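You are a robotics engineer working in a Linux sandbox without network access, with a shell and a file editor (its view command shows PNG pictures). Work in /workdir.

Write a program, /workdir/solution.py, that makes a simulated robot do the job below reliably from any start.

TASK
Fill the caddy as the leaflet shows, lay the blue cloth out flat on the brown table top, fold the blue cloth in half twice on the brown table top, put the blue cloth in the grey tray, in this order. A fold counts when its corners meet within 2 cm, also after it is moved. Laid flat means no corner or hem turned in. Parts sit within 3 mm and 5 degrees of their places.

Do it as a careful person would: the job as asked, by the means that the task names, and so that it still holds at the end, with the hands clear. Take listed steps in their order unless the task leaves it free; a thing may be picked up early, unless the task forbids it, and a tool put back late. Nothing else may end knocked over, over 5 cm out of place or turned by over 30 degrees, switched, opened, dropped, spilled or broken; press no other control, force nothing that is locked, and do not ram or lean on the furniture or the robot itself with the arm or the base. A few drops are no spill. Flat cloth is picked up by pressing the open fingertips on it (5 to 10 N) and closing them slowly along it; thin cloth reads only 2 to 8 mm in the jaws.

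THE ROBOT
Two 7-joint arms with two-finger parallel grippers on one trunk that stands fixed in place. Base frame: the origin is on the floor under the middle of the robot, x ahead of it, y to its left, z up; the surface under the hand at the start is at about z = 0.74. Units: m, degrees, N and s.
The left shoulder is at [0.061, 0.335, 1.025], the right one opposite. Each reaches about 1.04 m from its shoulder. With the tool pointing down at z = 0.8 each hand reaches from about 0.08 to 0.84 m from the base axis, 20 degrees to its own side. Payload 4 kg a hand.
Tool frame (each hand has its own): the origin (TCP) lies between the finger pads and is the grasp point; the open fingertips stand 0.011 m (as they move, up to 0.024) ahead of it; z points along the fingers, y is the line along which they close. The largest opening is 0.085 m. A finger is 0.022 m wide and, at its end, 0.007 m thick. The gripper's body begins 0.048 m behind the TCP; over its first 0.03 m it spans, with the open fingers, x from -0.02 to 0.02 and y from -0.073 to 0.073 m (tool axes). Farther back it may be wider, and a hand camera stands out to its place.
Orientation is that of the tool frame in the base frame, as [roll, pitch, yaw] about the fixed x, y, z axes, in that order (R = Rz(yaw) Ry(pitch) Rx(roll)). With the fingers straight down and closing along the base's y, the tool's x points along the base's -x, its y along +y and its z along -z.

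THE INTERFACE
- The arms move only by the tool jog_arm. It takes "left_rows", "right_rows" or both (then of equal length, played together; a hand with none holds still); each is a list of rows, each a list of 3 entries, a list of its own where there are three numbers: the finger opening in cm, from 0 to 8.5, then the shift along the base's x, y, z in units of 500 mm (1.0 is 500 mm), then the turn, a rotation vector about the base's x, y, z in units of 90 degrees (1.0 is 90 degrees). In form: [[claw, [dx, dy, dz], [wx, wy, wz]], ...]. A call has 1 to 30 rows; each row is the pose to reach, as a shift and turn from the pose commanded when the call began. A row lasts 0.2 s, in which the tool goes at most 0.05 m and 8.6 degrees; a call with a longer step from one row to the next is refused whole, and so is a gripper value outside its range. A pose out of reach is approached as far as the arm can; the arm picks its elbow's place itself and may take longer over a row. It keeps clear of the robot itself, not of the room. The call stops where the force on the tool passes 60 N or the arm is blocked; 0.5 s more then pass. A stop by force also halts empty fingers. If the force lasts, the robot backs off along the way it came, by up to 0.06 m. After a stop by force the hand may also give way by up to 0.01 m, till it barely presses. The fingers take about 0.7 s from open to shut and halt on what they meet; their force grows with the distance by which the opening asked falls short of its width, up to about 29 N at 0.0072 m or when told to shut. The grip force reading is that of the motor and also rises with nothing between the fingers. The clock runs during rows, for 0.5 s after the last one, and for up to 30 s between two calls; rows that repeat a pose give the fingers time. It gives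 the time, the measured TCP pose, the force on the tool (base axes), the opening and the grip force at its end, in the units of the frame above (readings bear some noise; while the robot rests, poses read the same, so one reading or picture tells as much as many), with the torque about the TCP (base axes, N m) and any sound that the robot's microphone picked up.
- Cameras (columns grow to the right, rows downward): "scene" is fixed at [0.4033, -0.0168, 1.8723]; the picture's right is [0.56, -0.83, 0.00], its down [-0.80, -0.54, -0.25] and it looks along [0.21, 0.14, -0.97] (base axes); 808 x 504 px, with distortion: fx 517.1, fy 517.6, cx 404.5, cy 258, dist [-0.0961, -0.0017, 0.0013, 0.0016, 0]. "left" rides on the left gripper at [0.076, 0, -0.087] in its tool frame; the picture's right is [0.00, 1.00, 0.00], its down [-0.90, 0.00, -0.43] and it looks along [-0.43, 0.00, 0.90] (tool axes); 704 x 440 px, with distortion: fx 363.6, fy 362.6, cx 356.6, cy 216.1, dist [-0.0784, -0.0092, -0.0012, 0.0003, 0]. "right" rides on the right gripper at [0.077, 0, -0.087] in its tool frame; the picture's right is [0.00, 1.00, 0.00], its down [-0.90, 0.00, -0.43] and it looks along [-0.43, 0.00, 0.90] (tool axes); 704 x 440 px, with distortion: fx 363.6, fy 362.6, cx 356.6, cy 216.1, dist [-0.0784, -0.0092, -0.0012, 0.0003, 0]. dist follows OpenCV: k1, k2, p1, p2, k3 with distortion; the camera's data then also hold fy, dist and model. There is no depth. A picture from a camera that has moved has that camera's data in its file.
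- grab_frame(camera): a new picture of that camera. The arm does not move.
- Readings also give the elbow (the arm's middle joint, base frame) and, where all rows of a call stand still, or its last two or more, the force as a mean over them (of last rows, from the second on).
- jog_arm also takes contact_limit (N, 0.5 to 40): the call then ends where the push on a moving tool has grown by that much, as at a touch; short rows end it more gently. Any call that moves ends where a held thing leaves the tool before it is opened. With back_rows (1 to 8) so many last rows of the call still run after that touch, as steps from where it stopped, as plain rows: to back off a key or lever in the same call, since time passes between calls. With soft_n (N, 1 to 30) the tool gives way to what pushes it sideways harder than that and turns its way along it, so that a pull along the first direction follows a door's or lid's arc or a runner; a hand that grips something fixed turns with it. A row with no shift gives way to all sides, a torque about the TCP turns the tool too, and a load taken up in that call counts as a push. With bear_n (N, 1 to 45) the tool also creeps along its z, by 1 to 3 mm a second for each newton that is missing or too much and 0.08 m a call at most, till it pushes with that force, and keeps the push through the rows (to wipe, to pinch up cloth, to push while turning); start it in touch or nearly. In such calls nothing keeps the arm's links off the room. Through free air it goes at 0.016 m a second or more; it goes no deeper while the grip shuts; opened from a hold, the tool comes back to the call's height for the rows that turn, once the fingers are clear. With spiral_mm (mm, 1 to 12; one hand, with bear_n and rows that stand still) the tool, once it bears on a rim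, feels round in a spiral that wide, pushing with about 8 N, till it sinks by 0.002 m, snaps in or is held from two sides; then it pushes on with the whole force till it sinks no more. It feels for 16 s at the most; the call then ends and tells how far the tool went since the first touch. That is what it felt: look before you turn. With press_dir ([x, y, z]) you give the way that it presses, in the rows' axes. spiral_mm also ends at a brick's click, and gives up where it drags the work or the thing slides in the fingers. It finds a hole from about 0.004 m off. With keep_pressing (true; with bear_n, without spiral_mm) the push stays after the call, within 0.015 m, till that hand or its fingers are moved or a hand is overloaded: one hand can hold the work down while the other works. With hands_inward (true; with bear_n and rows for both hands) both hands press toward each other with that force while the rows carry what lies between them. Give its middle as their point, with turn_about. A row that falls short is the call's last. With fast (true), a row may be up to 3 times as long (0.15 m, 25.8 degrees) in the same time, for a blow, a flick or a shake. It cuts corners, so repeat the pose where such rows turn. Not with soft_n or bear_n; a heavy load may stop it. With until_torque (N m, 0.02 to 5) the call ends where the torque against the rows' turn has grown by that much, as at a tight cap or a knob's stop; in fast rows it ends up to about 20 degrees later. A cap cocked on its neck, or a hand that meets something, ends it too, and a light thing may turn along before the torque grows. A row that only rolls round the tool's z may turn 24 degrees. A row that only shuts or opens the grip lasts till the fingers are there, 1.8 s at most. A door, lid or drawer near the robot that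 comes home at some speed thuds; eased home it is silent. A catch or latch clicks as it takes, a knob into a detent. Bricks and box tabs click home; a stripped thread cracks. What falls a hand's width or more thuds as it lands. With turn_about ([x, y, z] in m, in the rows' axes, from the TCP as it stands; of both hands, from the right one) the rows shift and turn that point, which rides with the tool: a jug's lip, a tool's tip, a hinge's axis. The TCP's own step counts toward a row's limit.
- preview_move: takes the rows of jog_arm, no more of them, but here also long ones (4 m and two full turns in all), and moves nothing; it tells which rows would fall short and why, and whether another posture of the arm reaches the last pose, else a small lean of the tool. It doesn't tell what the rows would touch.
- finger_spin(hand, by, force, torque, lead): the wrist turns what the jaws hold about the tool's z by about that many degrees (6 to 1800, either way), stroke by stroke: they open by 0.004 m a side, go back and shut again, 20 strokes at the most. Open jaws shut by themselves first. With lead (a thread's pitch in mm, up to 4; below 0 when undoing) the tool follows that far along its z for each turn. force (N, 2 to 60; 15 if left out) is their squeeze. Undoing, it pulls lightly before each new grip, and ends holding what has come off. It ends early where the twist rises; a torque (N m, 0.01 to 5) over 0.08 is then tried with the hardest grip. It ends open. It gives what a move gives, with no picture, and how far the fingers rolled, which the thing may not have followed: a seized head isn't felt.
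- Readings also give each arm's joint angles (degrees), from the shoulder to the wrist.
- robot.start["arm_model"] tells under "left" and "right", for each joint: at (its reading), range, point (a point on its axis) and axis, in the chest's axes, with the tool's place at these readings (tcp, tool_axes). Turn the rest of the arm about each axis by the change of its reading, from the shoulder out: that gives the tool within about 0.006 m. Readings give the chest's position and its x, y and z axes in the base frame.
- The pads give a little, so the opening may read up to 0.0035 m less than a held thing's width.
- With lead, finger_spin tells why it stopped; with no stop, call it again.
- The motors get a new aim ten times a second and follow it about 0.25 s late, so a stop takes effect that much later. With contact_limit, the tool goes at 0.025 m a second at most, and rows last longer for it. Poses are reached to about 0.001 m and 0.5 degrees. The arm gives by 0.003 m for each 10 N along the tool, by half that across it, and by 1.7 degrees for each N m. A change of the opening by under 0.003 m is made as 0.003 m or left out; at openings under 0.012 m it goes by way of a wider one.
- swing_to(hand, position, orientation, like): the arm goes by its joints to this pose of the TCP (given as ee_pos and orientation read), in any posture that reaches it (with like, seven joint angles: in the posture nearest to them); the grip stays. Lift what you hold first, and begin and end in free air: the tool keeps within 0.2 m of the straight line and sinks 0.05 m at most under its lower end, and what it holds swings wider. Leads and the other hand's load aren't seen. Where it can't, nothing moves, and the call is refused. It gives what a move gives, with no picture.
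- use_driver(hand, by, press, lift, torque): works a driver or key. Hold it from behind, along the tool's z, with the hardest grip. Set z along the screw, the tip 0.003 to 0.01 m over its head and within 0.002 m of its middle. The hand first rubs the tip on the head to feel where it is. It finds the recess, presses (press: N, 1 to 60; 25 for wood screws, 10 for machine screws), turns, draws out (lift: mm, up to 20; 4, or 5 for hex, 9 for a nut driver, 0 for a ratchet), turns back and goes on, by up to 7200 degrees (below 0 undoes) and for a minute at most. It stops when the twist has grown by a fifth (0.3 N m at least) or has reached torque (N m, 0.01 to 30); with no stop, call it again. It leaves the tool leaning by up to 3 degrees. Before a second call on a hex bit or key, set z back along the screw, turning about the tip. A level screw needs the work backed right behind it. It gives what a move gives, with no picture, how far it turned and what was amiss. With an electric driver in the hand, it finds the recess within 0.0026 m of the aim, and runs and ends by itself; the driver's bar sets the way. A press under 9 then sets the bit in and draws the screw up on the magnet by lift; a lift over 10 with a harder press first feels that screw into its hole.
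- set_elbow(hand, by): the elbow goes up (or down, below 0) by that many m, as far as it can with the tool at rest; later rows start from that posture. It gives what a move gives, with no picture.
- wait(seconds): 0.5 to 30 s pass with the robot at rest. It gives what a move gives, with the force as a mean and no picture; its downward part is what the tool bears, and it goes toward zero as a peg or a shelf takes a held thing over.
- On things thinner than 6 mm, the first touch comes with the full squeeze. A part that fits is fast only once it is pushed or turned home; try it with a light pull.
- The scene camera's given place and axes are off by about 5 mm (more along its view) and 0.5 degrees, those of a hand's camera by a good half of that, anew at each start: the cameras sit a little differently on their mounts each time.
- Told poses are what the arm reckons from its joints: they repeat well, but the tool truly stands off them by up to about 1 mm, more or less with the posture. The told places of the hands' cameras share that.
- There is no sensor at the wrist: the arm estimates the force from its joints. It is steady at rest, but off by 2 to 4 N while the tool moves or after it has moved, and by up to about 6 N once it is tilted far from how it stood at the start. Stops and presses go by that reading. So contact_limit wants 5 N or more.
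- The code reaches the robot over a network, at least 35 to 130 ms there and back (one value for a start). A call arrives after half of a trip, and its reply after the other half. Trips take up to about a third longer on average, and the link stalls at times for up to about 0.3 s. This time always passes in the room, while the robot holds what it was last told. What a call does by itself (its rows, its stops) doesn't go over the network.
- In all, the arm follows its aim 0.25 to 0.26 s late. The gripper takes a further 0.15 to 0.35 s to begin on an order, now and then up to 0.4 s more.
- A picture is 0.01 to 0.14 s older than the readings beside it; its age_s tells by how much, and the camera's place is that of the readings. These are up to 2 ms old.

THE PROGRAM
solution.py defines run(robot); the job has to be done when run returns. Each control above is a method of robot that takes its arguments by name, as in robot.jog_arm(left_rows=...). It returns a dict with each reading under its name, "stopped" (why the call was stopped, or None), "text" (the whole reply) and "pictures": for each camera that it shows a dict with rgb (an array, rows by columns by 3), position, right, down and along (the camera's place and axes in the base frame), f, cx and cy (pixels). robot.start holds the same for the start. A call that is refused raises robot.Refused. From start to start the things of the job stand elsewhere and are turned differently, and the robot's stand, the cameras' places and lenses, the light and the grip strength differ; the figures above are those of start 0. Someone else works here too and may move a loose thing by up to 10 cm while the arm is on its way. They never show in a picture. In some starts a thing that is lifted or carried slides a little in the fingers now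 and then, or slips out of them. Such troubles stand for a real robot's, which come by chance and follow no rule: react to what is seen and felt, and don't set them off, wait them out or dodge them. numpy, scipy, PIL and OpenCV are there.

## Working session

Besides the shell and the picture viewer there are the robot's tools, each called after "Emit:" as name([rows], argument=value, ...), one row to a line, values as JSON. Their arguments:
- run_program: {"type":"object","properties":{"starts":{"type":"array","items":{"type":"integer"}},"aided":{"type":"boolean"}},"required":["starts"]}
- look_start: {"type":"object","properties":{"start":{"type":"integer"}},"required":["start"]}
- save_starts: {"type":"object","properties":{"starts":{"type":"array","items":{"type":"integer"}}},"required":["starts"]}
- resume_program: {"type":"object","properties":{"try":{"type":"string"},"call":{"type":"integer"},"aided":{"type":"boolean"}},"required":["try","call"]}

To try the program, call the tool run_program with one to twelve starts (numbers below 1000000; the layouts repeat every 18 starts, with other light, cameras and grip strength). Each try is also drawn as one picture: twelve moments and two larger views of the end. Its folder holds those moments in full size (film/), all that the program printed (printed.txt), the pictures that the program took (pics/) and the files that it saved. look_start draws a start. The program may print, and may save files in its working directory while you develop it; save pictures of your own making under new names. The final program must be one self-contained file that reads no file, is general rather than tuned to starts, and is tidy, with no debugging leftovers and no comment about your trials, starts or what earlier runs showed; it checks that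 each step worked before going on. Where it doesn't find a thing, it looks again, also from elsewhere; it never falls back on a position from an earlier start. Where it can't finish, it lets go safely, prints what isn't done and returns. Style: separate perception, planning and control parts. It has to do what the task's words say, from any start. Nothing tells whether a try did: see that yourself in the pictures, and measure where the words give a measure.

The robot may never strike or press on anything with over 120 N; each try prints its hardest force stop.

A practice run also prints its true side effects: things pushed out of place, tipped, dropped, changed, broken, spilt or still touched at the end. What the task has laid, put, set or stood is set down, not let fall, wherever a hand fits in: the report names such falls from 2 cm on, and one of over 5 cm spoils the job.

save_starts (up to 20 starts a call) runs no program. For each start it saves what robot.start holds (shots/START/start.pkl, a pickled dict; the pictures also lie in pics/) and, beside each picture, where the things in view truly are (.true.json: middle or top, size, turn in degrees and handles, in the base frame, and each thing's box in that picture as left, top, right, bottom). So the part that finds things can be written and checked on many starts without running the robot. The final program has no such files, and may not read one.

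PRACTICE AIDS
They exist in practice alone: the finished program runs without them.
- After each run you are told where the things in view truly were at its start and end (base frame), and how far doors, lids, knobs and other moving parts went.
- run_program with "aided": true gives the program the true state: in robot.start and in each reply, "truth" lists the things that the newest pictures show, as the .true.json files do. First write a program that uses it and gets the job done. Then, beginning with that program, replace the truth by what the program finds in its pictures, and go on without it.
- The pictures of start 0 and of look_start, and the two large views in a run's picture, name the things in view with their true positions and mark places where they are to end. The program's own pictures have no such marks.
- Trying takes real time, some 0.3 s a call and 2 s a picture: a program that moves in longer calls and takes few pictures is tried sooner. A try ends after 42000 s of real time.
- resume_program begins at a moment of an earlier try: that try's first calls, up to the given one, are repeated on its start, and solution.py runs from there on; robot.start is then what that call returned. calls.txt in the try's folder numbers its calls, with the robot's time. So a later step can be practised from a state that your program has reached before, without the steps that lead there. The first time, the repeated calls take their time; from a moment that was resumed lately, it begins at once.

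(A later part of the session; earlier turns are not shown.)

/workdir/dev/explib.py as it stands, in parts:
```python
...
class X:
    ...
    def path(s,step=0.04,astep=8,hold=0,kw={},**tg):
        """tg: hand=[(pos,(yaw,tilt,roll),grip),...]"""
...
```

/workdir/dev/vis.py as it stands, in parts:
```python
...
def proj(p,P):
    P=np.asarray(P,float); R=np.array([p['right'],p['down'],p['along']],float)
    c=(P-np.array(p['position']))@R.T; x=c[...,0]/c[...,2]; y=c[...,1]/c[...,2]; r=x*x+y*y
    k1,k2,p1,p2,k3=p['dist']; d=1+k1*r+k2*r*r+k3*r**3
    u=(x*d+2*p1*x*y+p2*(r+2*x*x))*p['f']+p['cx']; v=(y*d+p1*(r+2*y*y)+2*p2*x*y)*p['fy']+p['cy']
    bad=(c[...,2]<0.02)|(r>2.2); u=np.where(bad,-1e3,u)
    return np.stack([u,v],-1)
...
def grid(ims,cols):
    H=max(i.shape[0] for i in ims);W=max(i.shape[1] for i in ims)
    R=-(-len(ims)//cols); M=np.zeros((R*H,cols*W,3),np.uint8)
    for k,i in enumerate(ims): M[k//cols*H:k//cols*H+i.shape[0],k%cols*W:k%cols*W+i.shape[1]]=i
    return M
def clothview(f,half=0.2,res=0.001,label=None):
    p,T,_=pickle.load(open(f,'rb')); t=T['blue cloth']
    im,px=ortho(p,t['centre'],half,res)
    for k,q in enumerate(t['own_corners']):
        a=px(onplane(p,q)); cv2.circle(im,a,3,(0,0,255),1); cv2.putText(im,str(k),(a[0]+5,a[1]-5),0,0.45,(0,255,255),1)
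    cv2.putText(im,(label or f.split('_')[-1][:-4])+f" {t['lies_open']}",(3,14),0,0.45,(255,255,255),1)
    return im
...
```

Emit:
run_program(starts=[4,10,1,17,13,8], aided=true)

```text
start 4: the program ran to its end; ended at 40 s after 22 calls; force stops 0; side effects: none; picture: runs/005_start4/film.png
truly, at the start (base frame, m): cleaning caddy middle [0.654, 0.294, 0.755], turned -174.0 degrees; screen cleaner middle [0.432, 0.329, 0.791], turned 137.0 degrees; dusting brush middle [0.657, 0.417, 0.783], turned 87.0 degrees; swab tube middle [0.39, 0.444, 0.782], turned 154.0 degrees; putty tub middle [0.577, 0.405, 0.769], turned 59.0 degrees; blue cloth middle [0.551, 0.102, 0.755], its own corners [[0.445, 0.133, 0.747], [0.479, 0.061, 0.741], [0.615, 0.013, 0.741], [0.612, 0.153, 0.756]], 30% lying open; brown table top top [0.74, -0.23, 0.74], turned -90.0 degrees; cloth tray top [0.635, -0.237, 0.744], turned -89.0 degrees; grey tray middle [0.635, -0.237, 0.752], turned -89.0 degrees
truly, at the end (base frame, m): cleaning caddy middle [0.654, 0.294, 0.755], turned -174.0 degrees; screen cleaner middle [0.432, 0.329, 0.791], turned 137.0 degrees; dusting brush middle [0.657, 0.417, 0.783], turned 87.0 degrees; swab tube middle [0.39, 0.444, 0.782], turned 154.0 degrees; putty tub middle [0.577, 0.405, 0.769], turned 59.0 degrees; blue cloth middle [0.638, 0.225, 0.764], its own corners [[0.732, 0.266, 0.749], [0.685, 0.31, 0.779], [0.619, 0.116, 0.741], [0.687, 0.228, 0.74]], 21% lying open; brown table top top [0.74, -0.23, 0.74], turned -90.0 degrees; cloth tray top [0.635, -0.237, 0.744], turned -89.0 degrees; white spacer middle [0.49, -0.41, 0.751], turned -90.0 degrees; white spacer middle [0.565, -0.41, 0.751], turned -90.0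 degrees; white spacer middle [0.49, -0.456, 0.751], turned -90.0 degrees; white spacer middle [0.565, -0.456, 0.751], turned -90.0 degrees; grey tray middle [0.635, -0.237, 0.752], turned -89.0 degrees; white spacer middle [0.49, -0.502, 0.751], turned -90.0 degrees; white spacer middle [0.565, -0.502, 0.751], turned -90.0 degrees; white spacer middle [0.49, -0.548, 0.751], turned -90.0 degrees
.988], [0.506, -0.041, 1.011], [0.559, 0.082, 0.926]] 0.16 1.114
d0.27 t 25.5 rt 169  |l [0.52, 0.238, 1.1] [-90.0, 0.0, 0.0] F[-0.2, -2.0, -0.4] o0.0029 f36.0 |r [0.52, -0.032, 1.1] [-270.0, -0.0, 0.0] F[0.2, 2.8, 0.3] o0.0019 f36.6
    cloth [[0.518, 0.266, 1.082], [0.551, 0.201, 0.985], [0.516, -0.054, 1.008], [0.563, 0.086, 0.933]] 0.15 1.115
d0.29 t 26.3 rt 178  |l [0.52, 0.246, 1.1] [-90.0, 0.0, -0.0] F[0.1, -2.5, -0.6] o0.0029 f37.2 |r [0.52, -0.043, 1.1] [-270.0, -0.0, 0.0] F[-0.2, 4.5, -1.0] o0.0019 f37.0
    cloth [[0.518, 0.275, 1.082], [0.553, 0.206, 0.984], [0.521, -0.063, 1.008], [0.528, 0.087, 0.936]] 0.13 1.114
d0.3 t 27.1 rt 189  |l [0.52, 0.251, 1.099] [-90.0, 0.0, -0.0] F[0.8, -5.0, 0.1] o0.0029 f36.9 |r [0.519, -0.048, 1.099] [-270.0, -0.0, 0.0] F[0.6, 4.8, 0.5] o0.0019 f37.1
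    cloth [[0.518, 0.28, 1.081], [0.544, 0.209, 0.981], [0.515, -0.065, 1.008], [0.51, 0.087, 0.94]] 0.14 1.114
d0.31 t 27.9 rt 199  |l [0.52, 0.255, 1.101] [-91.0, 0.0, -0.0] F[-0.7, -7.2, 0.3] o0.0029 f36.9 |r [0.52, -0.051, 1.1] [-270.0, 0.0, 0.0] F[0.5, 6.8, 0.6] o0.0019 f37.1
    cloth [[0.519, 0.283, 1.082], [0.55, 0.203, 0.986], [0.513, -0.063, 1.007], [0.541, 0.085, 0.945]] 0.14 1.115
SHORT ['left', 'right'] [[21.9, 24.0, 25.3, 48.8, -10.6, 109.2, -91.6], [34.8, 38.0, 15.0, 24.7, -10.7, 117.8, -117.7]] [0.52  0.252 1.1  ] [0.5197 0.2535 1.2   ] [-9.05000000e+01  2.54444375e-14 -1.00000000e-01] t: 31.0
shaken t 31.0 rt 245  |l [0.52, 0.254, 1.2] [-90.0, 0.0, -0.0] F[-0.6, -4.0, -1.1] o0.0029 f37.0 |r [0.52, -0.049, 1.191] [-270.0, 0.0, 0.0] F[-0.9, 4.9, -1.7] o0.0019 f36.9
    cloth [[0.518, 0.282, 1.182], [0.54, 0.207, 1.081], [0.513, -0.062, 1.098], [0.535, 0.09, 1.039]] 0.14 1.214
SHORT ['left', 'right'] [[16.8, 37.9, 24.1, 42.9, -14.8, 101.3, -89.8], [26.5, 55.5, 0.1, 5.9, -0.3, 118.5, -116.5]] [0.42  0.252 0.775] [0.6196 0.2524 1.1059] [-9.05000000e+01 -0.00000000e+00 -1.27222187e-14] t: 33.0
laid t 33.0 rt 270  |l [0.62, 0.252, 1.106] [-90.0, -0.0, -0.0] F[0.4, -4.6, -0.7] o0.0029 f36.7 |r [0.617, -0.049, 1.104] [-270.0, 0.0, 0.0] F[-0.5, 4.0, 0.3] o0.0019 f36.7
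    cloth [[0.618, 0.281, 1.088], [0.641, 0.204, 0.988], [0.608, -0.063, 1.011], [0.638, 0.086, 0.948]] 0.15 1.12
end t 40.2 rt 296  |l [0.588, 0.226, 1.096] [-180.0, -15.0, 0.0] F[-0.3, 0.4, -0.2] o0.0851 f0.0 |r [0.451, -0.3, 1.05] [-270.0, 0.0, -0.0] F[0.2, 1.7, -1.2] o0.0301 f0.0
    cloth [[0.732, 0.266, 0.749], [0.685, 0.31, 0.779], [0.619, 0.116, 0.741], [0.687, 0.228, 0.74]] 0.21 0.809

start 10: the program ran to its end; ended at 45 s after 22 calls; force stops 0; side effects: none; picture: runs/005_start10/film.png
truly, at the start (base frame, m): cleaning caddy middle [0.657, 0.415, 0.755], turned 35.0 degrees; screen cleaner middle [0.562, 0.261, 0.791], turned 66.0 degrees; dusting brush middle [0.376, 0.28, 0.783], turned -14.0 degrees; swab tube middle [0.447, 0.351, 0.782], turned 123.0 degrees; putty tub middle [0.484, 0.475, 0.769], turned 151.0 degrees; blue cloth middle [0.568, 0.105, 0.76], its own corners [[0.477, 0.156, 0.755], [0.517, 0.068, 0.742], [0.624, 0.003, 0.741], [0.545, 0.169, 0.741]], 19% lying open; brown table top top [0.69, -0.18, 0.74], turned -90.0 degrees; cloth tray top [0.534, -0.145, 0.744], turned -90.0 degrees; grey tray middle [0.534, -0.145, 0.752], turned -90.0 degrees
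truly, at the end (base frame, m): cleaning caddy middle [0.657, 0.415, 0.755], turned 35.0 degrees; screen cleaner middle [0.562, 0.261, 0.791], turned 66.0 degrees; dusting brush middle [0.376, 0.28, 0.783], turned -14.0 degrees; swab tube middle [0.447, 0.351, 0.782], turned 123.0 degrees; putty tub middle [0.484, 0.475, 0.769], turned 151.0 degrees; blue cloth middle [0.647, 0.047, 0.755], its own corners [[0.634, 0.236, 0.741], [0.663, 0.0, 0.741], [0.671, -0.087, 0.741], [0.729, -0.016, 0.743]], 30% lying open; brown table top top [0.69, -0.18, 0.74], turned -90.0 degrees; cloth tray top [0.534, -0.145, 0.744], turned -90.0 degrees; white spacer middle [0.44, -0.36, 0.751], turned -90.0 degrees; white spacer middle [0.515, -0.36, 0.751], turned -90.0 degrees; white spacer middle [0.44, -0.406, 0.751], turned -90.0 degrees; white spacer middle [0.515, -0.406, 0.751], turned -90.0 degrees; white spacer middle [0.44, -0.452, 0.751], turned -90.0 degrees; white spacer middle [0.515, -0.452, 0.751], turned -90.0 degrees; grey tray middle [0.534, -0.145, 0.752], turned -90.0 degrees; white spacer middle [0.44, -0.498, 0.751], turned -90.0 degrees
, 0.261, 1.097], [0.54, 0.127, 0.871], [0.52, -0.041, 1.089], [0.596, 0.08, 0.923]] 0.24 1.117
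d0.29 t 28.9 rt 190  |l [0.52, 0.25, 1.1] [-90.0, -0.0, -0.0] F[0.0, 0.8, -0.3] o0.0016 f30.9 |r [0.52, -0.04, 1.1] [-270.0, -0.0, 0.0] F[0.6, -0.4, -1.6] o0.0016 f30.7
    cloth [[0.519, 0.27, 1.097], [0.545, 0.123, 0.876], [0.52, -0.052, 1.088], [0.6, 0.086, 0.929]] 0.25 1.117
d0.3 t 29.7 rt 197  |l [0.52, 0.255, 1.101] [-90.0, 0.0, 0.0] F[-0.8, 0.7, -0.5] o0.0016 f31.0 |r [0.52, -0.045, 1.1] [-270.0, -0.0, 0.0] F[0.6, 0.6, -0.5] o0.0016 f31.2
    cloth [[0.52, 0.276, 1.097], [0.543, 0.123, 0.878], [0.52, -0.057, 1.088], [0.593, 0.088, 0.93]] 0.25 1.118
d0.31 t 30.6 rt 205  |l [0.52, 0.26, 1.099] [-90.0, -0.0, -0.0] F[-0.5, -0.3, 0.6] o0.0016 f30.8 |r [0.52, -0.05, 1.1] [-270.0, -0.0, -0.0] F[0.9, -0.3, -1.6] o0.0016 f30.9
    cloth [[0.52, 0.28, 1.096], [0.539, 0.121, 0.879], [0.52, -0.062, 1.088], [0.59, 0.086, 0.931]] 0.25 1.116
d0.32 t 31.4 rt 213  |l [0.52, 0.265, 1.1] [-90.0, 0.0, 0.0] F[0.0, 0.3, -0.1] o0.0016 f30.8 |r [0.52, -0.056, 1.101] [-270.0, -0.0, -0.0] F[0.4, -0.4, -1.0] o0.0016 f31.1
    cloth [[0.519, 0.285, 1.097], [0.542, 0.121, 0.883], [0.52, -0.068, 1.088], [0.577, 0.086, 0.932]] 0.24 1.117
SHORT ['left', 'right'] [[14.5, 22.9, 11.9, 49.3, -4.9, 107.9, -95.2], [37.0, 37.8, 22.8, 25.8, -15.5, 117.7, -116.1]] [0.52 0.26 1.1 ] [0.5198 0.2609 1.1999] [-89.8994764    0.10000137   0.29999954] t: 34.6
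shaken t 34.6 rt 246  |l [0.52, 0.261, 1.2] [-90.0, 0.0, 0.0] F[-0.1, 1.1, 0.5] o0.0016 f30.5 |r [0.52, -0.05, 1.191] [-270.0, -0.0, -0.0] F[0.2, -0.5, -1.2] o0.0016 f30.6
    cloth [[0.52, 0.281, 1.197], [0.547, 0.128, 0.977], [0.52, -0.062, 1.179], [0.577, 0.093, 1.024]] 0.24 1.217
SHORT ['left', 'right'] [[10.9, 40.3, 11.8, 40.6, -7.8, 99.3, -93.2], [27.8, 55.0, 21.0, 6.8, -19.4, 118.0, -115.4]] [0.42  0.26  0.775] [0.6403 0.2598 1.0872] [-89.8994764    0.10000137   0.29999954] t: 37.0
laid t 37.0 rt 273  |l [0.64, 0.26, 1.087] [-90.0, 0.0, 0.0] F[-1.1, 1.2, -0.9] o0.0016 f30.6 |r [0.621, -0.05, 1.104] [-271.0, 0.0, -1.0] F[0.8, -0.5, -0.8] o0.0016 f31.0
    cloth [[0.64, 0.28, 1.084], [0.656, 0.109, 0.873], [0.621, -0.062, 1.091], [0.688, 0.074, 0.926]] 0.22 1.104
end t 44.5 rt 297  |l [0.596, 0.047, 1.095] [-180.0, -15.0, -1.0] F[-0.8, 1.6, 0.1] o0.0852 f0.0 |r [0.45, -0.301, 1.05] [-271.0, 0.0, -1.0] F[-0.1, 0.6, -1.8] o0.0295 f0.0
    cloth [[0.634, 0.236, 0.741], [0.663, 0.0, 0.741], [0.671, -0.087, 0.741], [0.729, -0.016, 0.743]] 0.3 0.794

start 1: the program ran to its end; ended at 72 s after 21 calls; force stops 0; side effects: none; picture: runs/005_start1/film.png
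truly, at the start (base frame, m): cleaning caddy middle [0.453, 0.263, 0.755], turned 150.0 degrees; screen cleaner middle [0.43, 0.419, 0.791], turned 141.0 degrees; dusting brush middle [0.617, 0.515, 0.783], turned -163.0 degrees; swab tube middle [0.35, 0.451, 0.782], turned 77.0 degrees; putty tub middle [0.691, 0.357, 0.769], turned 91.0 degrees; blue cloth middle [0.502, 0.073, 0.756], its own corners [[0.389, 0.128, 0.742], [0.446, 0.062, 0.741], [0.552, -0.018, 0.747], [0.547, 0.117, 0.755]], 30% lying open; brown table top top [0.64, -0.18, 0.74], turned -90.0 degrees; cloth tray top [0.484, -0.122, 0.744], turned -94.0 degrees; grey tray middle [0.484, -0.122, 0.752], turned -94.0 degrees; teal patch lead middle [0.608, 0.653, 0.743]; white spacer middle [0.39, -0.36, 0.751], turned -90.0 degrees; white spacer middle [0.465, -0.36, 0.751], turned -90.0 degrees; teal plug middle [0.718, 0.633, 0.746], turned -90.0 degrees
truly, at the end (base frame, m): cleaning caddy middle [0.453, 0.263, 0.755], turned 150.0 degrees; screen cleaner middle [0.43, 0.419, 0.791], turned 141.0 degrees; dusting brush middle [0.617, 0.515, 0.783], turned -163.0 degrees; swab tube middle [0.35, 0.451, 0.782], turned 77.0 degrees; putty tub middle [0.691, 0.357, 0.769], turned 91.0 degrees; blue cloth middle [0.649, 0.193, 0.758], its own corners [[0.707, 0.267, 0.746], [0.577, 0.216, 0.741], [0.623, 0.101, 0.741], [0.672, 0.221, 0.784]], 21% lying open; brown table top top [0.64, -0.18, 0.74], turned -90.0 degrees; cloth tray top [0.497, -0.127, 0.744], turned -94.0 degrees; white spacer middle [0.465, -0.36, 0.751], turned -90.0 degrees; white spacer middle [0.39, -0.36, 0.751], turned -90.0 degrees; white spacer middle [0.465, -0.406, 0.751], turned -90.0 degrees; white spacer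 middle [0.39, -0.406, 0.751], turned -90.0 degrees; white spacer middle [0.465, -0.452, 0.751], turned -90.0 degrees; white spacer middle [0.39, -0.452, 0.751], turned -90.0 degrees; grey tray middle [0.497, -0.127, 0.752], turned -94.0 degrees; white spacer middle [0.465, -0.498, 0.751], turned -90.0 degrees
9, 0.143, 1.098]] 0.16 1.1
d0.18 t 49.5 rt 471  |l [0.521, 0.162, 1.099] [-90.0, 0.0, -0.0] F[-0.8, 0.3, 0.0] o0.002 f42.7 |r [0.52, -0.017, 1.099] [-270.0, 0.0, 0.0] F[-0.3, -2.2, -0.6] o0.0 f34.5
    cloth [[0.575, 0.194, 0.891], [0.489, 0.186, 0.748], [0.559, 0.056, 0.86], [0.521, 0.166, 1.097]] 0.16 1.099
d0.2 t 50.5 rt 477  |l [0.52, 0.173, 1.1] [-90.0, -0.0, -0.0] F[-1.4, 0.4, -0.1] o0.002 f42.5 |r [0.52, -0.027, 1.1] [-270.0, -0.0, 0.0] F[-2.9, -0.8, -0.8] o0.0 f34.7
    cloth [[0.573, 0.193, 0.893], [0.487, 0.19, 0.747], [0.547, 0.053, 0.863], [0.52, 0.176, 1.098]] 0.15 1.1
d0.21 t 51.3 rt 483  |l [0.52, 0.178, 1.1] [-90.0, -0.0, 0.0] F[-1.4, 0.1, -0.2] o0.002 f42.8 |r [0.52, -0.032, 1.1] [-270.0, -0.0, 0.0] F[-1.6, -0.5, 1.5] o0.0 f34.7
    cloth [[0.574, 0.192, 0.895], [0.487, 0.189, 0.747], [0.554, 0.065, 0.861], [0.519, 0.182, 1.098]] 0.15 1.099
d0.22 t 52.9 rt 494  |l [0.52, 0.183, 1.101] [-90.0, 0.0, 0.0] F[-1.2, -0.4, -0.3] o0.002 f42.8 |r [0.52, -0.038, 1.1] [-270.0, -0.0, 0.0] F[-2.0, -2.5, 1.5] o0.0 f34.6
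    cloth [[0.579, 0.201, 0.896], [0.487, 0.188, 0.747], [0.566, 0.064, 0.867], [0.519, 0.186, 1.099]] 0.15 1.1
d0.23 t 53.7 rt 499  |l [0.52, 0.188, 1.099] [-90.0, 0.0, 0.0] F[-0.9, -0.1, -1.0] o0.002 f43.1 |r [0.52, -0.042, 1.1] [-270.0, -0.0, 0.0] F[-1.4, -1.2, 0.9] o0.0 f34.8
    cloth [[0.581, 0.207, 0.895], [0.485, 0.19, 0.747], [0.568, 0.073, 0.865], [0.519, 0.191, 1.097]] 0.15 1.099
shaken t 62.3 rt 555  |l [0.52, 0.183, 1.101] [-90.0, 0.0, 0.0] F[-0.7, 0.1, -1.3] o0.002 f43.1 |r [0.52, -0.037, 1.099] [-270.0, 0.0, -0.0] F[-0.7, -1.5, 0.0] o0.0 f34.3
    cloth [[0.577, 0.208, 0.895], [0.513, 0.212, 0.77], [0.559, 0.068, 0.862], [0.52, 0.187, 1.099]] 0.15 1.1
SHORT ['left', 'right'] [[11.2, 45.9, -8.5, 35.7, 6.0, 98.7, -106.0], [26.6, 61.0, -7.9, 2.2, 7.8, 116.6, -116.8]] [0.42  0.183 0.775] [0.6532 0.183  1.0572] [-9.02000000e+01  1.00000000e-01 -1.27222187e-14] t: 64.3
laid t 64.3 rt 570  |l [0.653, 0.183, 1.057] [-90.0, 0.0, -0.0] F[-1.0, 0.8, -0.6] o0.002 f42.9 |r [0.639, -0.037, 1.063] [-270.0, 0.0, -0.0] F[-1.8, -1.7, 0.8] o0.0 f34.5
    cloth [[0.726, 0.205, 0.857], [0.569, 0.215, 0.741], [0.586, 0.146, 0.804], [0.653, 0.187, 1.055]] 0.13 1.057
end t 71.7 rt 590  |l [0.598, 0.193, 1.097] [-180.0, -15.0, -1.0] F[-2.8, 1.3, 0.8] o0.0852 f0.1 |r [0.45, -0.3, 1.051] [-270.0, 0.0, -0.0] F[-2.0, -1.8, 0.5] o0.03 f0.1
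    cloth [[0.707, 0.267, 0.746], [0.577, 0.216, 0.741], [0.623, 0.101, 0.741], [0.672, 0.221, 0.784]] 0.21 0.802

start 17: the program ran to its end; ended at 34 s after 19 calls; force stops 0; side effects: none; picture: runs/005_start17/film.png
truly, at the start (base frame, m): cleaning caddy middle [0.591, 0.309, 0.755], turned 84.0 degrees; screen cleaner middle [0.315, 0.405, 0.791], turned -58.0 degrees; dusting brush middle [0.564, 0.484, 0.783], turned 49.0 degrees; swab tube middle [0.424, 0.272, 0.782], turned -29.0 degrees; putty tub middle [0.474, 0.339, 0.769], turned 178.0 degrees; blue cloth middle [0.524, 0.104, 0.758], its own corners [[0.426, 0.16, 0.75], [0.46, 0.113, 0.741], [0.545, 0.004, 0.741], [0.573, 0.146, 0.753]], 26% lying open; brown table top top [0.64, -0.18, 0.74], turned -90.0 degrees; cloth tray top [0.463, -0.182, 0.744], turned -86.0 degrees; grey tray middle [0.463, -0.182, 0.752], turned -86.0 degrees; teal patch lead middle [0.608, 0.653, 0.743]; white spacer middle [0.465, -0.36, 0.751], turned -90.0 degrees; caddy leaflet middle [0.834, 0.257, 0.873], turned -91.0 degrees; teal plug middle [0.718, 0.633, 0.746], turned -90.0 degrees; white spacer middle [0.39, -0.36, 0.751], turned -90.0 degrees; white spacer middle [0.465, -0.406, 0.751], turned -90.0 degrees; teal plug middle [0.718, 0.673, 0.746], turned -90.0 degrees
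truly, at the end (base frame, m): cleaning caddy middle [0.591, 0.309, 0.755], turned 84.0 degrees; screen cleaner middle [0.315, 0.405, 0.791], turned -58.0 degrees; dusting brush middle [0.564, 0.484, 0.783], turned 49.0 degrees; swab tube middle [0.424, 0.272, 0.782], turned -29.0 degrees; putty tub middle [0.474, 0.339, 0.769], turned 178.0 degrees; blue cloth middle [0.563, 0.068, 0.756], its own corners [[0.546, 0.132, 0.741], [0.555, -0.017, 0.741], [0.647, 0.061, 0.741], [0.594, 0.201, 0.741]], 26% lying open; brown table top top [0.64, -0.18, 0.74], turned -90.0 degrees; cloth tray top [0.463, -0.182, 0.744], turned -86.0 degrees; white spacer middle [0.465, -0.36, 0.751], turned -90.0 degrees; white spacer middle [0.39, -0.36, 0.751], turned -90.0 degrees; white spacer middle [0.465, -0.406, 0.751], turned -90.0 degrees; white spacer middle [0.39, -0.406, 0.751], turned -90.0 degrees; grey tray middle [0.463, -0.182, 0.752], turned -86.0 degrees; white spacer middle [0.465, -0.452, 0.751], turned -90.0 degrees; white spacer middle [0.39, -0.452, 0.751], turned -90.0 degrees; white spacer middle [0.465, -0.498, 0.751], turned -90.0 degrees
426, 0.16, 0.75], [0.46, 0.113, 0.741], [0.546, 0.011, 0.745], [0.591, 0.164, 0.769]] 0.24 0.8
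up t 18.7 rt 120  |l [0.52, 0.177, 1.099] [-90.0, -0.0, -0.0] F[0.4, -0.5, 1.6] o0.0025 f5.5 |r [0.52, 0.032, 1.1] [-270.0, 0.0, -0.0] F[-0.5, -0.6, 0.3] o0.0025 f28.7
    cloth [[0.495, 0.199, 0.838], [0.531, 0.038, 0.879], [0.521, 0.018, 1.081], [0.52, 0.183, 1.103]] 0.13 1.116
d0.18 t 20.4 rt 141  |l [0.52, 0.194, 1.101] [-90.0, -0.0, -0.0] F[-0.4, -1.5, -0.1] o0.0025 f6.3 |r [0.52, 0.014, 1.1] [-270.0, 0.0, -0.0] F[0.3, 1.8, 0.6] o0.0025 f28.5
    cloth [[0.518, 0.204, 0.839], [0.536, 0.031, 0.879], [0.521, 0.001, 1.08], [0.519, 0.2, 1.105]] 0.11 1.116
d0.2 t 21.2 rt 151  |l [0.52, 0.202, 1.099] [-90.0, 0.0, -0.0] F[0.2, -3.9, 0.1] o0.0025 f5.9 |r [0.52, 0.006, 1.1] [-270.0, 0.0, 0.0] F[0.0, 4.6, 0.6] o0.0025 f28.4
    cloth [[0.521, 0.2, 0.838], [0.529, 0.01, 0.878], [0.521, -0.008, 1.08], [0.52, 0.207, 1.103]] 0.1 1.116
d0.21 t 22.0 rt 161  |l [0.519, 0.207, 1.1] [-90.0, 1.0, -0.0] F[-0.7, -9.1, 1.5] o0.0025 f6.8 |r [0.519, 0.002, 1.1] [-270.0, 0.0, 0.0] F[-0.2, 8.5, 1.2] o0.0025 f28.8
    cloth [[0.512, 0.203, 0.84], [0.526, 0.011, 0.877], [0.52, -0.012, 1.08], [0.519, 0.207, 1.101]] 0.11 1.116
SHORT ['left', 'right'] [[34.0, 27.2, 41.8, 46.7, -19.5, 111.1, -92.4], [39.8, 43.0, 22.2, 19.9, -17.2, 118.0, -120.9]] [0.52  0.204 1.1  ] [0.5203 0.2043 1.1987] [-9.03000000e+01  4.00000000e-01 -1.27222187e-14] t: 24.6
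shaken t 24.6 rt 194  |l [0.52, 0.204, 1.199] [-90.0, 0.0, -0.0] F[0.0, -8.0, -0.3] o0.0025 f5.9 |r [0.52, 0.002, 1.168] [-270.0, 0.0, -0.0] F[-0.2, 6.2, 0.7] o0.0025 f29.1
    cloth [[0.52, 0.234, 0.937], [0.53, 0.019, 0.946], [0.521, -0.012, 1.148], [0.52, 0.201, 1.199]] 0.1 1.199
SHORT ['left', 'right'] [[28.7, 35.1, 40.3, 43.8, -23.3, 106.7, -90.7], [33.1, 51.4, 0.7, 9.7, -0.5, 118.4, -122.6]] [0.42  0.204 0.775] [0.5799 0.2053 1.1446] [-90.30069813   0.40000061  -0.09999756] t: 26.1
laid t 26.1 rt 214  |l [0.58, 0.205, 1.145] [-90.0, 0.0, -0.0] F[0.1, -4.6, 1.9] o0.0025 f6.0 |r [0.569, 0.001, 1.13] [-270.0, 0.0, -0.0] F[-0.5, 5.5, 1.2] o0.0025 f29.1
    cloth [[0.591, 0.218, 0.885], [0.591, 0.012, 0.909], [0.569, -0.012, 1.109], [0.579, 0.202, 1.145]] 0.11 1.145
end t 34.0 rt 253  |l [0.514, 0.068, 1.097] [-180.0, -15.0, -0.0] F[-0.4, 0.0, -0.3] o0.0853 f0.2 |r [0.451, -0.3, 1.05] [-270.0, -0.0, -1.0] F[0.1, 1.1, 0.4] o0.0305 f0.0
    cloth [[0.546, 0.132, 0.741], [0.555, -0.017, 0.741], [0.647, 0.061, 0.741], [0.594, 0.201, 0.741]] 0.26 0.795

start 13: the program ran to its end; ended at 37 s after 19 calls; force stops 0; side effects: none; picture: runs/005_start13/film.png
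truly, at the start (base frame, m): cleaning caddy middle [0.671, 0.33, 0.755], turned -104.0 degrees; screen cleaner middle [0.446, 0.169, 0.791], turned -174.0 degrees; dusting brush middle [0.562, 0.397, 0.783], turned 104.0 degrees; swab tube middle [0.482, 0.349, 0.782], turned 21.0 degrees; putty tub middle [0.535, 0.245, 0.769], turned 34.0 degrees; blue cloth middle [0.543, 0.06, 0.756], its own corners [[0.434, 0.132, 0.748], [0.466, 0.064, 0.741], [0.576, -0.029, 0.744], [0.655, 0.148, 0.742]], 35% lying open; brown table top top [0.74, -0.23, 0.74], turned -90.0 degrees; cloth tray top [0.593, -0.242, 0.744], turned -87.0 degrees; grey tray middle [0.593, -0.242, 0.752], turned -87.0 degrees
truly, at the end (base frame, m): cleaning caddy middle [0.671, 0.33, 0.755], turned -104.0 degrees; screen cleaner middle [0.446, 0.169, 0.791], turned -174.0 degrees; dusting brush middle [0.562, 0.397, 0.783], turned 104.0 degrees; swab tube middle [0.482, 0.349, 0.782], turned 21.0 degrees; putty tub middle [0.535, 0.245, 0.769], turned 34.0 degrees; blue cloth middle [0.609, 0.002, 0.753], its own corners [[0.545, 0.111, 0.741], [0.537, -0.064, 0.743], [0.668, -0.105, 0.741], [0.6, 0.115, 0.742]], 31% lying open; brown table top top [0.74, -0.23, 0.74], turned -90.0 degrees; cloth tray top [0.593, -0.242, 0.744], turned -87.0 degrees; grey tray middle [0.593, -0.242, 0.752], turned -87.0 degrees; white spacer middle [0.49, -0.41, 0.751], turned -90.0 degrees; white spacer middle [0.565, -0.41, 0.751], turned -90.0 degrees; white spacer middle [0.49, -0.456, 0.751], turned -90.0 degrees; white spacer middle [0.565, -0.456, 0.751], turned -90.0 degrees; white spacer middle [0.565, -0.502, 0.751], turned -90.0 degrees; white spacer middle [0.565, -0.548, 0.751], turned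 -90.0 degrees
 -0.0] F[-0.2, 2.1, -1.4] o0.0053 f4.2
    cloth [[0.485, 0.101, 0.84], [0.473, -0.048, 0.944], [0.52, -0.039, 1.064], [0.505, 0.146, 1.071]] 0.15 1.112
d0.18 t 23.4 rt 183  |l [0.521, 0.149, 1.1] [-90.0, -0.0, -0.0] F[-0.4, -2.2, 0.2] o0.0019 f9.5 |r [0.52, -0.03, 1.099] [-270.0, -0.0, 0.0] F[-0.3, 2.8, -0.9] o0.0053 f4.0
    cloth [[0.483, 0.108, 0.842], [0.479, -0.064, 0.943], [0.519, -0.049, 1.063], [0.507, 0.153, 1.069]] 0.14 1.11
d0.2 t 24.2 rt 194  |l [0.519, 0.158, 1.1] [-90.0, 0.0, 0.0] F[0.3, -3.7, 0.5] o0.0019 f9.8 |r [0.519, -0.038, 1.101] [-270.0, 0.0, 0.0] F[-0.3, 3.6, 0.6] o0.0053 f4.2
    cloth [[0.484, 0.112, 0.851], [0.471, -0.064, 0.944], [0.518, -0.056, 1.065], [0.506, 0.156, 1.063]] 0.13 1.113
d0.21 t 25.0 rt 204  |l [0.52, 0.162, 1.1] [-90.0, 0.0, -0.0] F[0.3, -8.3, 0.4] o0.0019 f8.8 |r [0.52, -0.042, 1.101] [-270.0, 0.0, -0.0] F[-1.4, 8.5, -0.4] o0.0053 f4.3
    cloth [[0.503, 0.131, 0.871], [0.481, -0.071, 0.945], [0.52, -0.06, 1.064], [0.508, 0.153, 1.06]] 0.12 1.113
SHORT ['left', 'right'] [[175.6, -34.8, 119.1, 42.2, 33.2, 115.2, -126.1], [36.1, 38.3, 17.3, 24.8, -12.3, 117.3, -117.9]] [0.52 0.16 1.1 ] [0.5207 0.1623 1.1996] [-89.9  -0.   -0.3] t: 27.1
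shaken t 27.1 rt 238  |l [0.521, 0.162, 1.2] [-90.0, -0.0, -0.0] F[-0.8, -7.6, -0.1] o0.0019 f9.1 |r [0.52, -0.042, 1.189] [-270.0, 0.0, -0.0] F[0.1, 6.0, 0.8] o0.0053 f4.5
    cloth [[0.478, 0.143, 0.972], [0.484, -0.066, 1.031], [0.519, -0.059, 1.153], [0.508, 0.154, 1.16]] 0.12 1.201
SHORT ['left', 'right'] [[175.4, -53.8, 90.0, 39.2, 65.2, 117.0, -130.5], [27.6, 54.8, 0.2, 6.3, -0.2, 118.4, -117.6]] [0.42  0.16  0.775] [0.6045 0.1618 1.1179] [-90.19965093   0.2000003    0.09999939] t: 29.6
laid t 29.6 rt 273  |l [0.604, 0.162, 1.118] [-90.0, 0.0, 0.0] F[0.6, -5.8, -1.1] o0.0019 f8.9 |r [0.611, -0.041, 1.11] [-270.0, 0.0, -0.0] F[-0.3, 5.6, 1.4] o0.0053 f4.2
    cloth [[0.566, 0.14, 0.89], [0.568, -0.069, 0.954], [0.61, -0.059, 1.073], [0.592, 0.153, 1.079]] 0.13 1.122
SHORT ['left', 'right'] [[175.4, -52.4, 91.0, 77.5, 61.7, 99.6, -107.5], [17.8, 14.3, 2.7, 99.0, -0.7, 66.4, -105.3]] [0.55810689 0.002      1.09629421] [0.5077 0.0697 1.0235] [-1.46115988e+02 -9.20001377e+00  9.87136252e-02] t: 36.8
end t 36.8 rt 309  |l [0.508, 0.07, 1.024] [-146.0, -9.0, 0.0] F[-1.6, -0.5, 0.2] o0.0851 f0.0 |r [0.44, -0.222, 0.999] [-270.0, 0.0, -0.0] F[-0.5, -0.8, -0.5] o0.03 f0.1
    cloth [[0.545, 0.111, 0.741], [0.537, -0.064, 0.743], [0.668, -0.105, 0.741], [0.6, 0.115, 0.742]] 0.31 0.785

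start 8: the program ran to its end; ended at 37 s after 17 calls; force stops 0; side effects: none; picture: runs/005_start8/film.png
truly, at the start (base frame, m): cleaning caddy middle [0.697, 0.301, 0.755], turned 84.0 degrees; screen cleaner middle [0.551, 0.275, 0.791], turned -152.0 degrees; dusting brush middle [0.609, 0.248, 0.783], turned -102.0 degrees; swab tube middle [0.459, 0.438, 0.782], turned 78.0 degrees; putty tub middle [0.46, 0.356, 0.769], turned 67.0 degrees; blue cloth middle [0.619, 0.092, 0.756], its own corners [[0.514, 0.145, 0.747], [0.554, 0.108, 0.741], [0.661, -0.002, 0.741], [0.751, 0.135, 0.768]], 28% lying open; brown table top top [0.74, -0.18, 0.74], turned -90.0 degrees; cloth tray top [0.518, -0.133, 0.744], turned -83.0 degrees; grey tray middle [0.518, -0.133, 0.752], turned -83.0 degrees; white spacer middle [0.49, -0.36, 0.751], turned -90.0 degrees
truly, at the end (base frame, m): cleaning caddy middle [0.697, 0.301, 0.755], turned 84.0 degrees; screen cleaner middle [0.551, 0.275, 0.791], turned -152.0 degrees; dusting brush middle [0.609, 0.248, 0.783], turned -102.0 degrees; swab tube middle [0.459, 0.438, 0.782], turned 78.0 degrees; putty tub middle [0.46, 0.356, 0.769], turned 67.0 degrees; blue cloth middle [0.58, 0.077, 0.759], its own corners [[0.624, 0.19, 0.742], [0.523, 0.027, 0.741], [0.625, -0.055, 0.762], [0.647, 0.174, 0.741]], 20% lying open; brown table top top [0.74, -0.18, 0.74], turned -90.0 degrees; cloth tray top [0.518, -0.133, 0.744], turned -83.0 degrees; white spacer middle [0.49, -0.36, 0.751], turned -90.0 degrees; white spacer middle [0.49, -0.406, 0.751], turned -90.0 degrees; white spacer middle [0.565, -0.36, 0.751], turned -90.0 degrees; white spacer middle [0.565, -0.406, 0.751], turned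 -90.0 degrees; white spacer middle [0.49, -0.452, 0.751], turned -90.0 degrees; grey tray middle [0.518, -0.133, 0.752], turned -83.0 degrees; white spacer middle [0.565, -0.452, 0.751], turned -90.0 degrees; white spacer middle [0.49, -0.498, 0.751], turned -90.0 degrees
SHORT ['left', 'right'] [[16.0, 68.3, -18.5, 1.5, 18.3, 110.1, -25.4], [35.0, 62.6, 36.9, 15.6, -33.2, 104.8, -83.6]] [0.73198356 0.12880525 0.98      ] [0.7177 0.1376 0.9838] [-1.71100349e+02 -2.00000305e-01  9.99993908e-02] t: 7.6
pinch t 19.5 rt 107  |l [0.734, 0.129, 0.765] [-162.0, -0.0, 0.0] F[-0.1, 0.6, 7.2] o0.0016 f25.8 |r [0.655, 0.017, 0.766] [-246.0, -0.0, -0.0] F[0.2, -2.1, 6.8] o0.0065 f6.9
    cloth [[0.513, 0.143, 0.745], [0.554, 0.108, 0.741], [0.669, -0.008, 0.741], [0.764, 0.142, 0.751]] 0.28 0.787
up t 23.8 rt 149  |l [0.52, 0.161, 1.1] [-90.0, 0.0, -0.0] F[1.0, 2.1, -1.1] o0.0016 f25.6 |r [0.52, 0.023, 1.099] [-270.0, -0.0, 0.0] F[-0.3, 0.0, 0.1] o0.0016 f26.3
    cloth [[0.481, 0.202, 0.848], [0.46, 0.044, 0.801], [0.568, 0.009, 1.033], [0.527, 0.176, 1.048]] 0.16 1.091
d0.18 t 24.7 rt 159  |l [0.519, 0.178, 1.1] [-90.0, 1.0, -0.0] F[-0.5, -6.0, -0.6] o0.0016 f25.3 |r [0.518, 0.008, 1.101] [-270.0, 1.0, -0.0] F[-0.2, 7.1, 1.7] o0.0016 f25.5
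    cloth [[0.488, 0.213, 0.845], [0.487, 0.031, 0.803], [0.562, -0.007, 1.029], [0.528, 0.193, 1.049]] 0.13 1.091
SHORT ['left', 'right'] [[16.2, 26.9, -3.9, 43.3, 1.3, 109.8, -108.8], [41.8, 43.0, 30.6, 20.9, -24.1, 117.5, -119.8]] [0.52  0.177 1.1  ] [0.5204 0.1771 1.198 ] [-90.40087265   0.50000076  -0.09999619] t: 26.9
shaken t 26.9 rt 180  |l [0.52, 0.177, 1.198] [-90.0, 1.0, -0.0] F[1.0, -7.0, -2.5] o0.0016 f25.2 |r [0.519, 0.007, 1.168] [-270.0, 1.0, -0.0] F[-1.0, 8.9, 2.1] o0.0016 f25.9
    cloth [[0.491, 0.212, 0.943], [0.502, 0.056, 0.885], [0.547, -0.005, 1.088], [0.515, 0.196, 1.151]] 0.13 1.189
SHORT ['left', 'right'] [[14.8, 34.7, -3.2, 40.3, 1.4, 105.1, -106.7], [33.1, 51.1, 0.4, 10.5, -1.0, 117.3, -123.0]] [0.42  0.177 0.775] [0.58   0.1768 1.1439] [-90.30087265   0.50000076  -0.09999619] t: 28.9
laid t 28.9 rt 198  |l [0.58, 0.177, 1.144] [-90.0, 1.0, -0.0] F[1.1, -5.5, -1.6] o0.0016 f25.9 |r [0.569, 0.006, 1.129] [-270.0, 1.0, -1.0] F[-0.4, 5.6, -0.4] o0.0016 f25.5
    cloth [[0.575, 0.203, 0.884], [0.547, 0.053, 0.836], [0.607, -0.017, 1.055], [0.576, 0.196, 1.097]] 0.14 1.134
end t 37.0 rt 233  |l [0.53, 0.077, 1.098] [-180.0, -15.0, -0.0] F[1.7, 1.8, -0.9] o0.0853 f0.1 |r [0.449, -0.299, 1.05] [-270.0, 0.0, -1.0] F[-0.6, 0.1, 0.8] o0.0297 f0.1
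    cloth [[0.624, 0.19, 0.742], [0.523, 0.027, 0.741], [0.625, -0.055, 0.762], [0.647, 0.174, 0.741]] 0.2 0.804
```

```bash
cd /workdir; python3 - <<'EOF'
import sys; sys.path.insert(0,'dev')
from vis import *
ims=[]
for s in (4,10,17,13,8,1):
    for n in ('a1','a2'):
        p,T,_=pickle.load(open(f'runs/005_start{s}/{n}.pkl','rb')); im=np.ascontiguousarray(p['rgb'][...,::-1])
        for k,q in enumerate(proj(p,T['blue cloth']['own_corners'])):
            a=tuple(int(v) for v in q); cv2.circle(im,a,2,(0,0,255),1); cv2.putText(im,str(k),(a[0]+5,a[1]-5),0,0.4,(0,255,255),1)
        if n=='a1':
            u,v=proj(p,T['blue cloth']['centre']).astype(int); im=cv2.resize(cv2.getRectSubPix(im,(240,240),(int(u),int(v))),(360,360))
        else: im=im[80:,170:530]
        cv2.putText(im,f'{s}',(3,14),0,0.5,(0,0,255),2); ims.append(im)
cv2.imwrite('tmp/a.png',grid(ims,4))
EOF
ls runs/005_start17/film
```

```text
00_0s.png
01_8s.png
02_8s.png
03_15s.png
04_19s.png
05_19s.png
06_22s.png
07_22s.png
08_25s.png
09_31s.png
10_31s.png
11_34s.png
```

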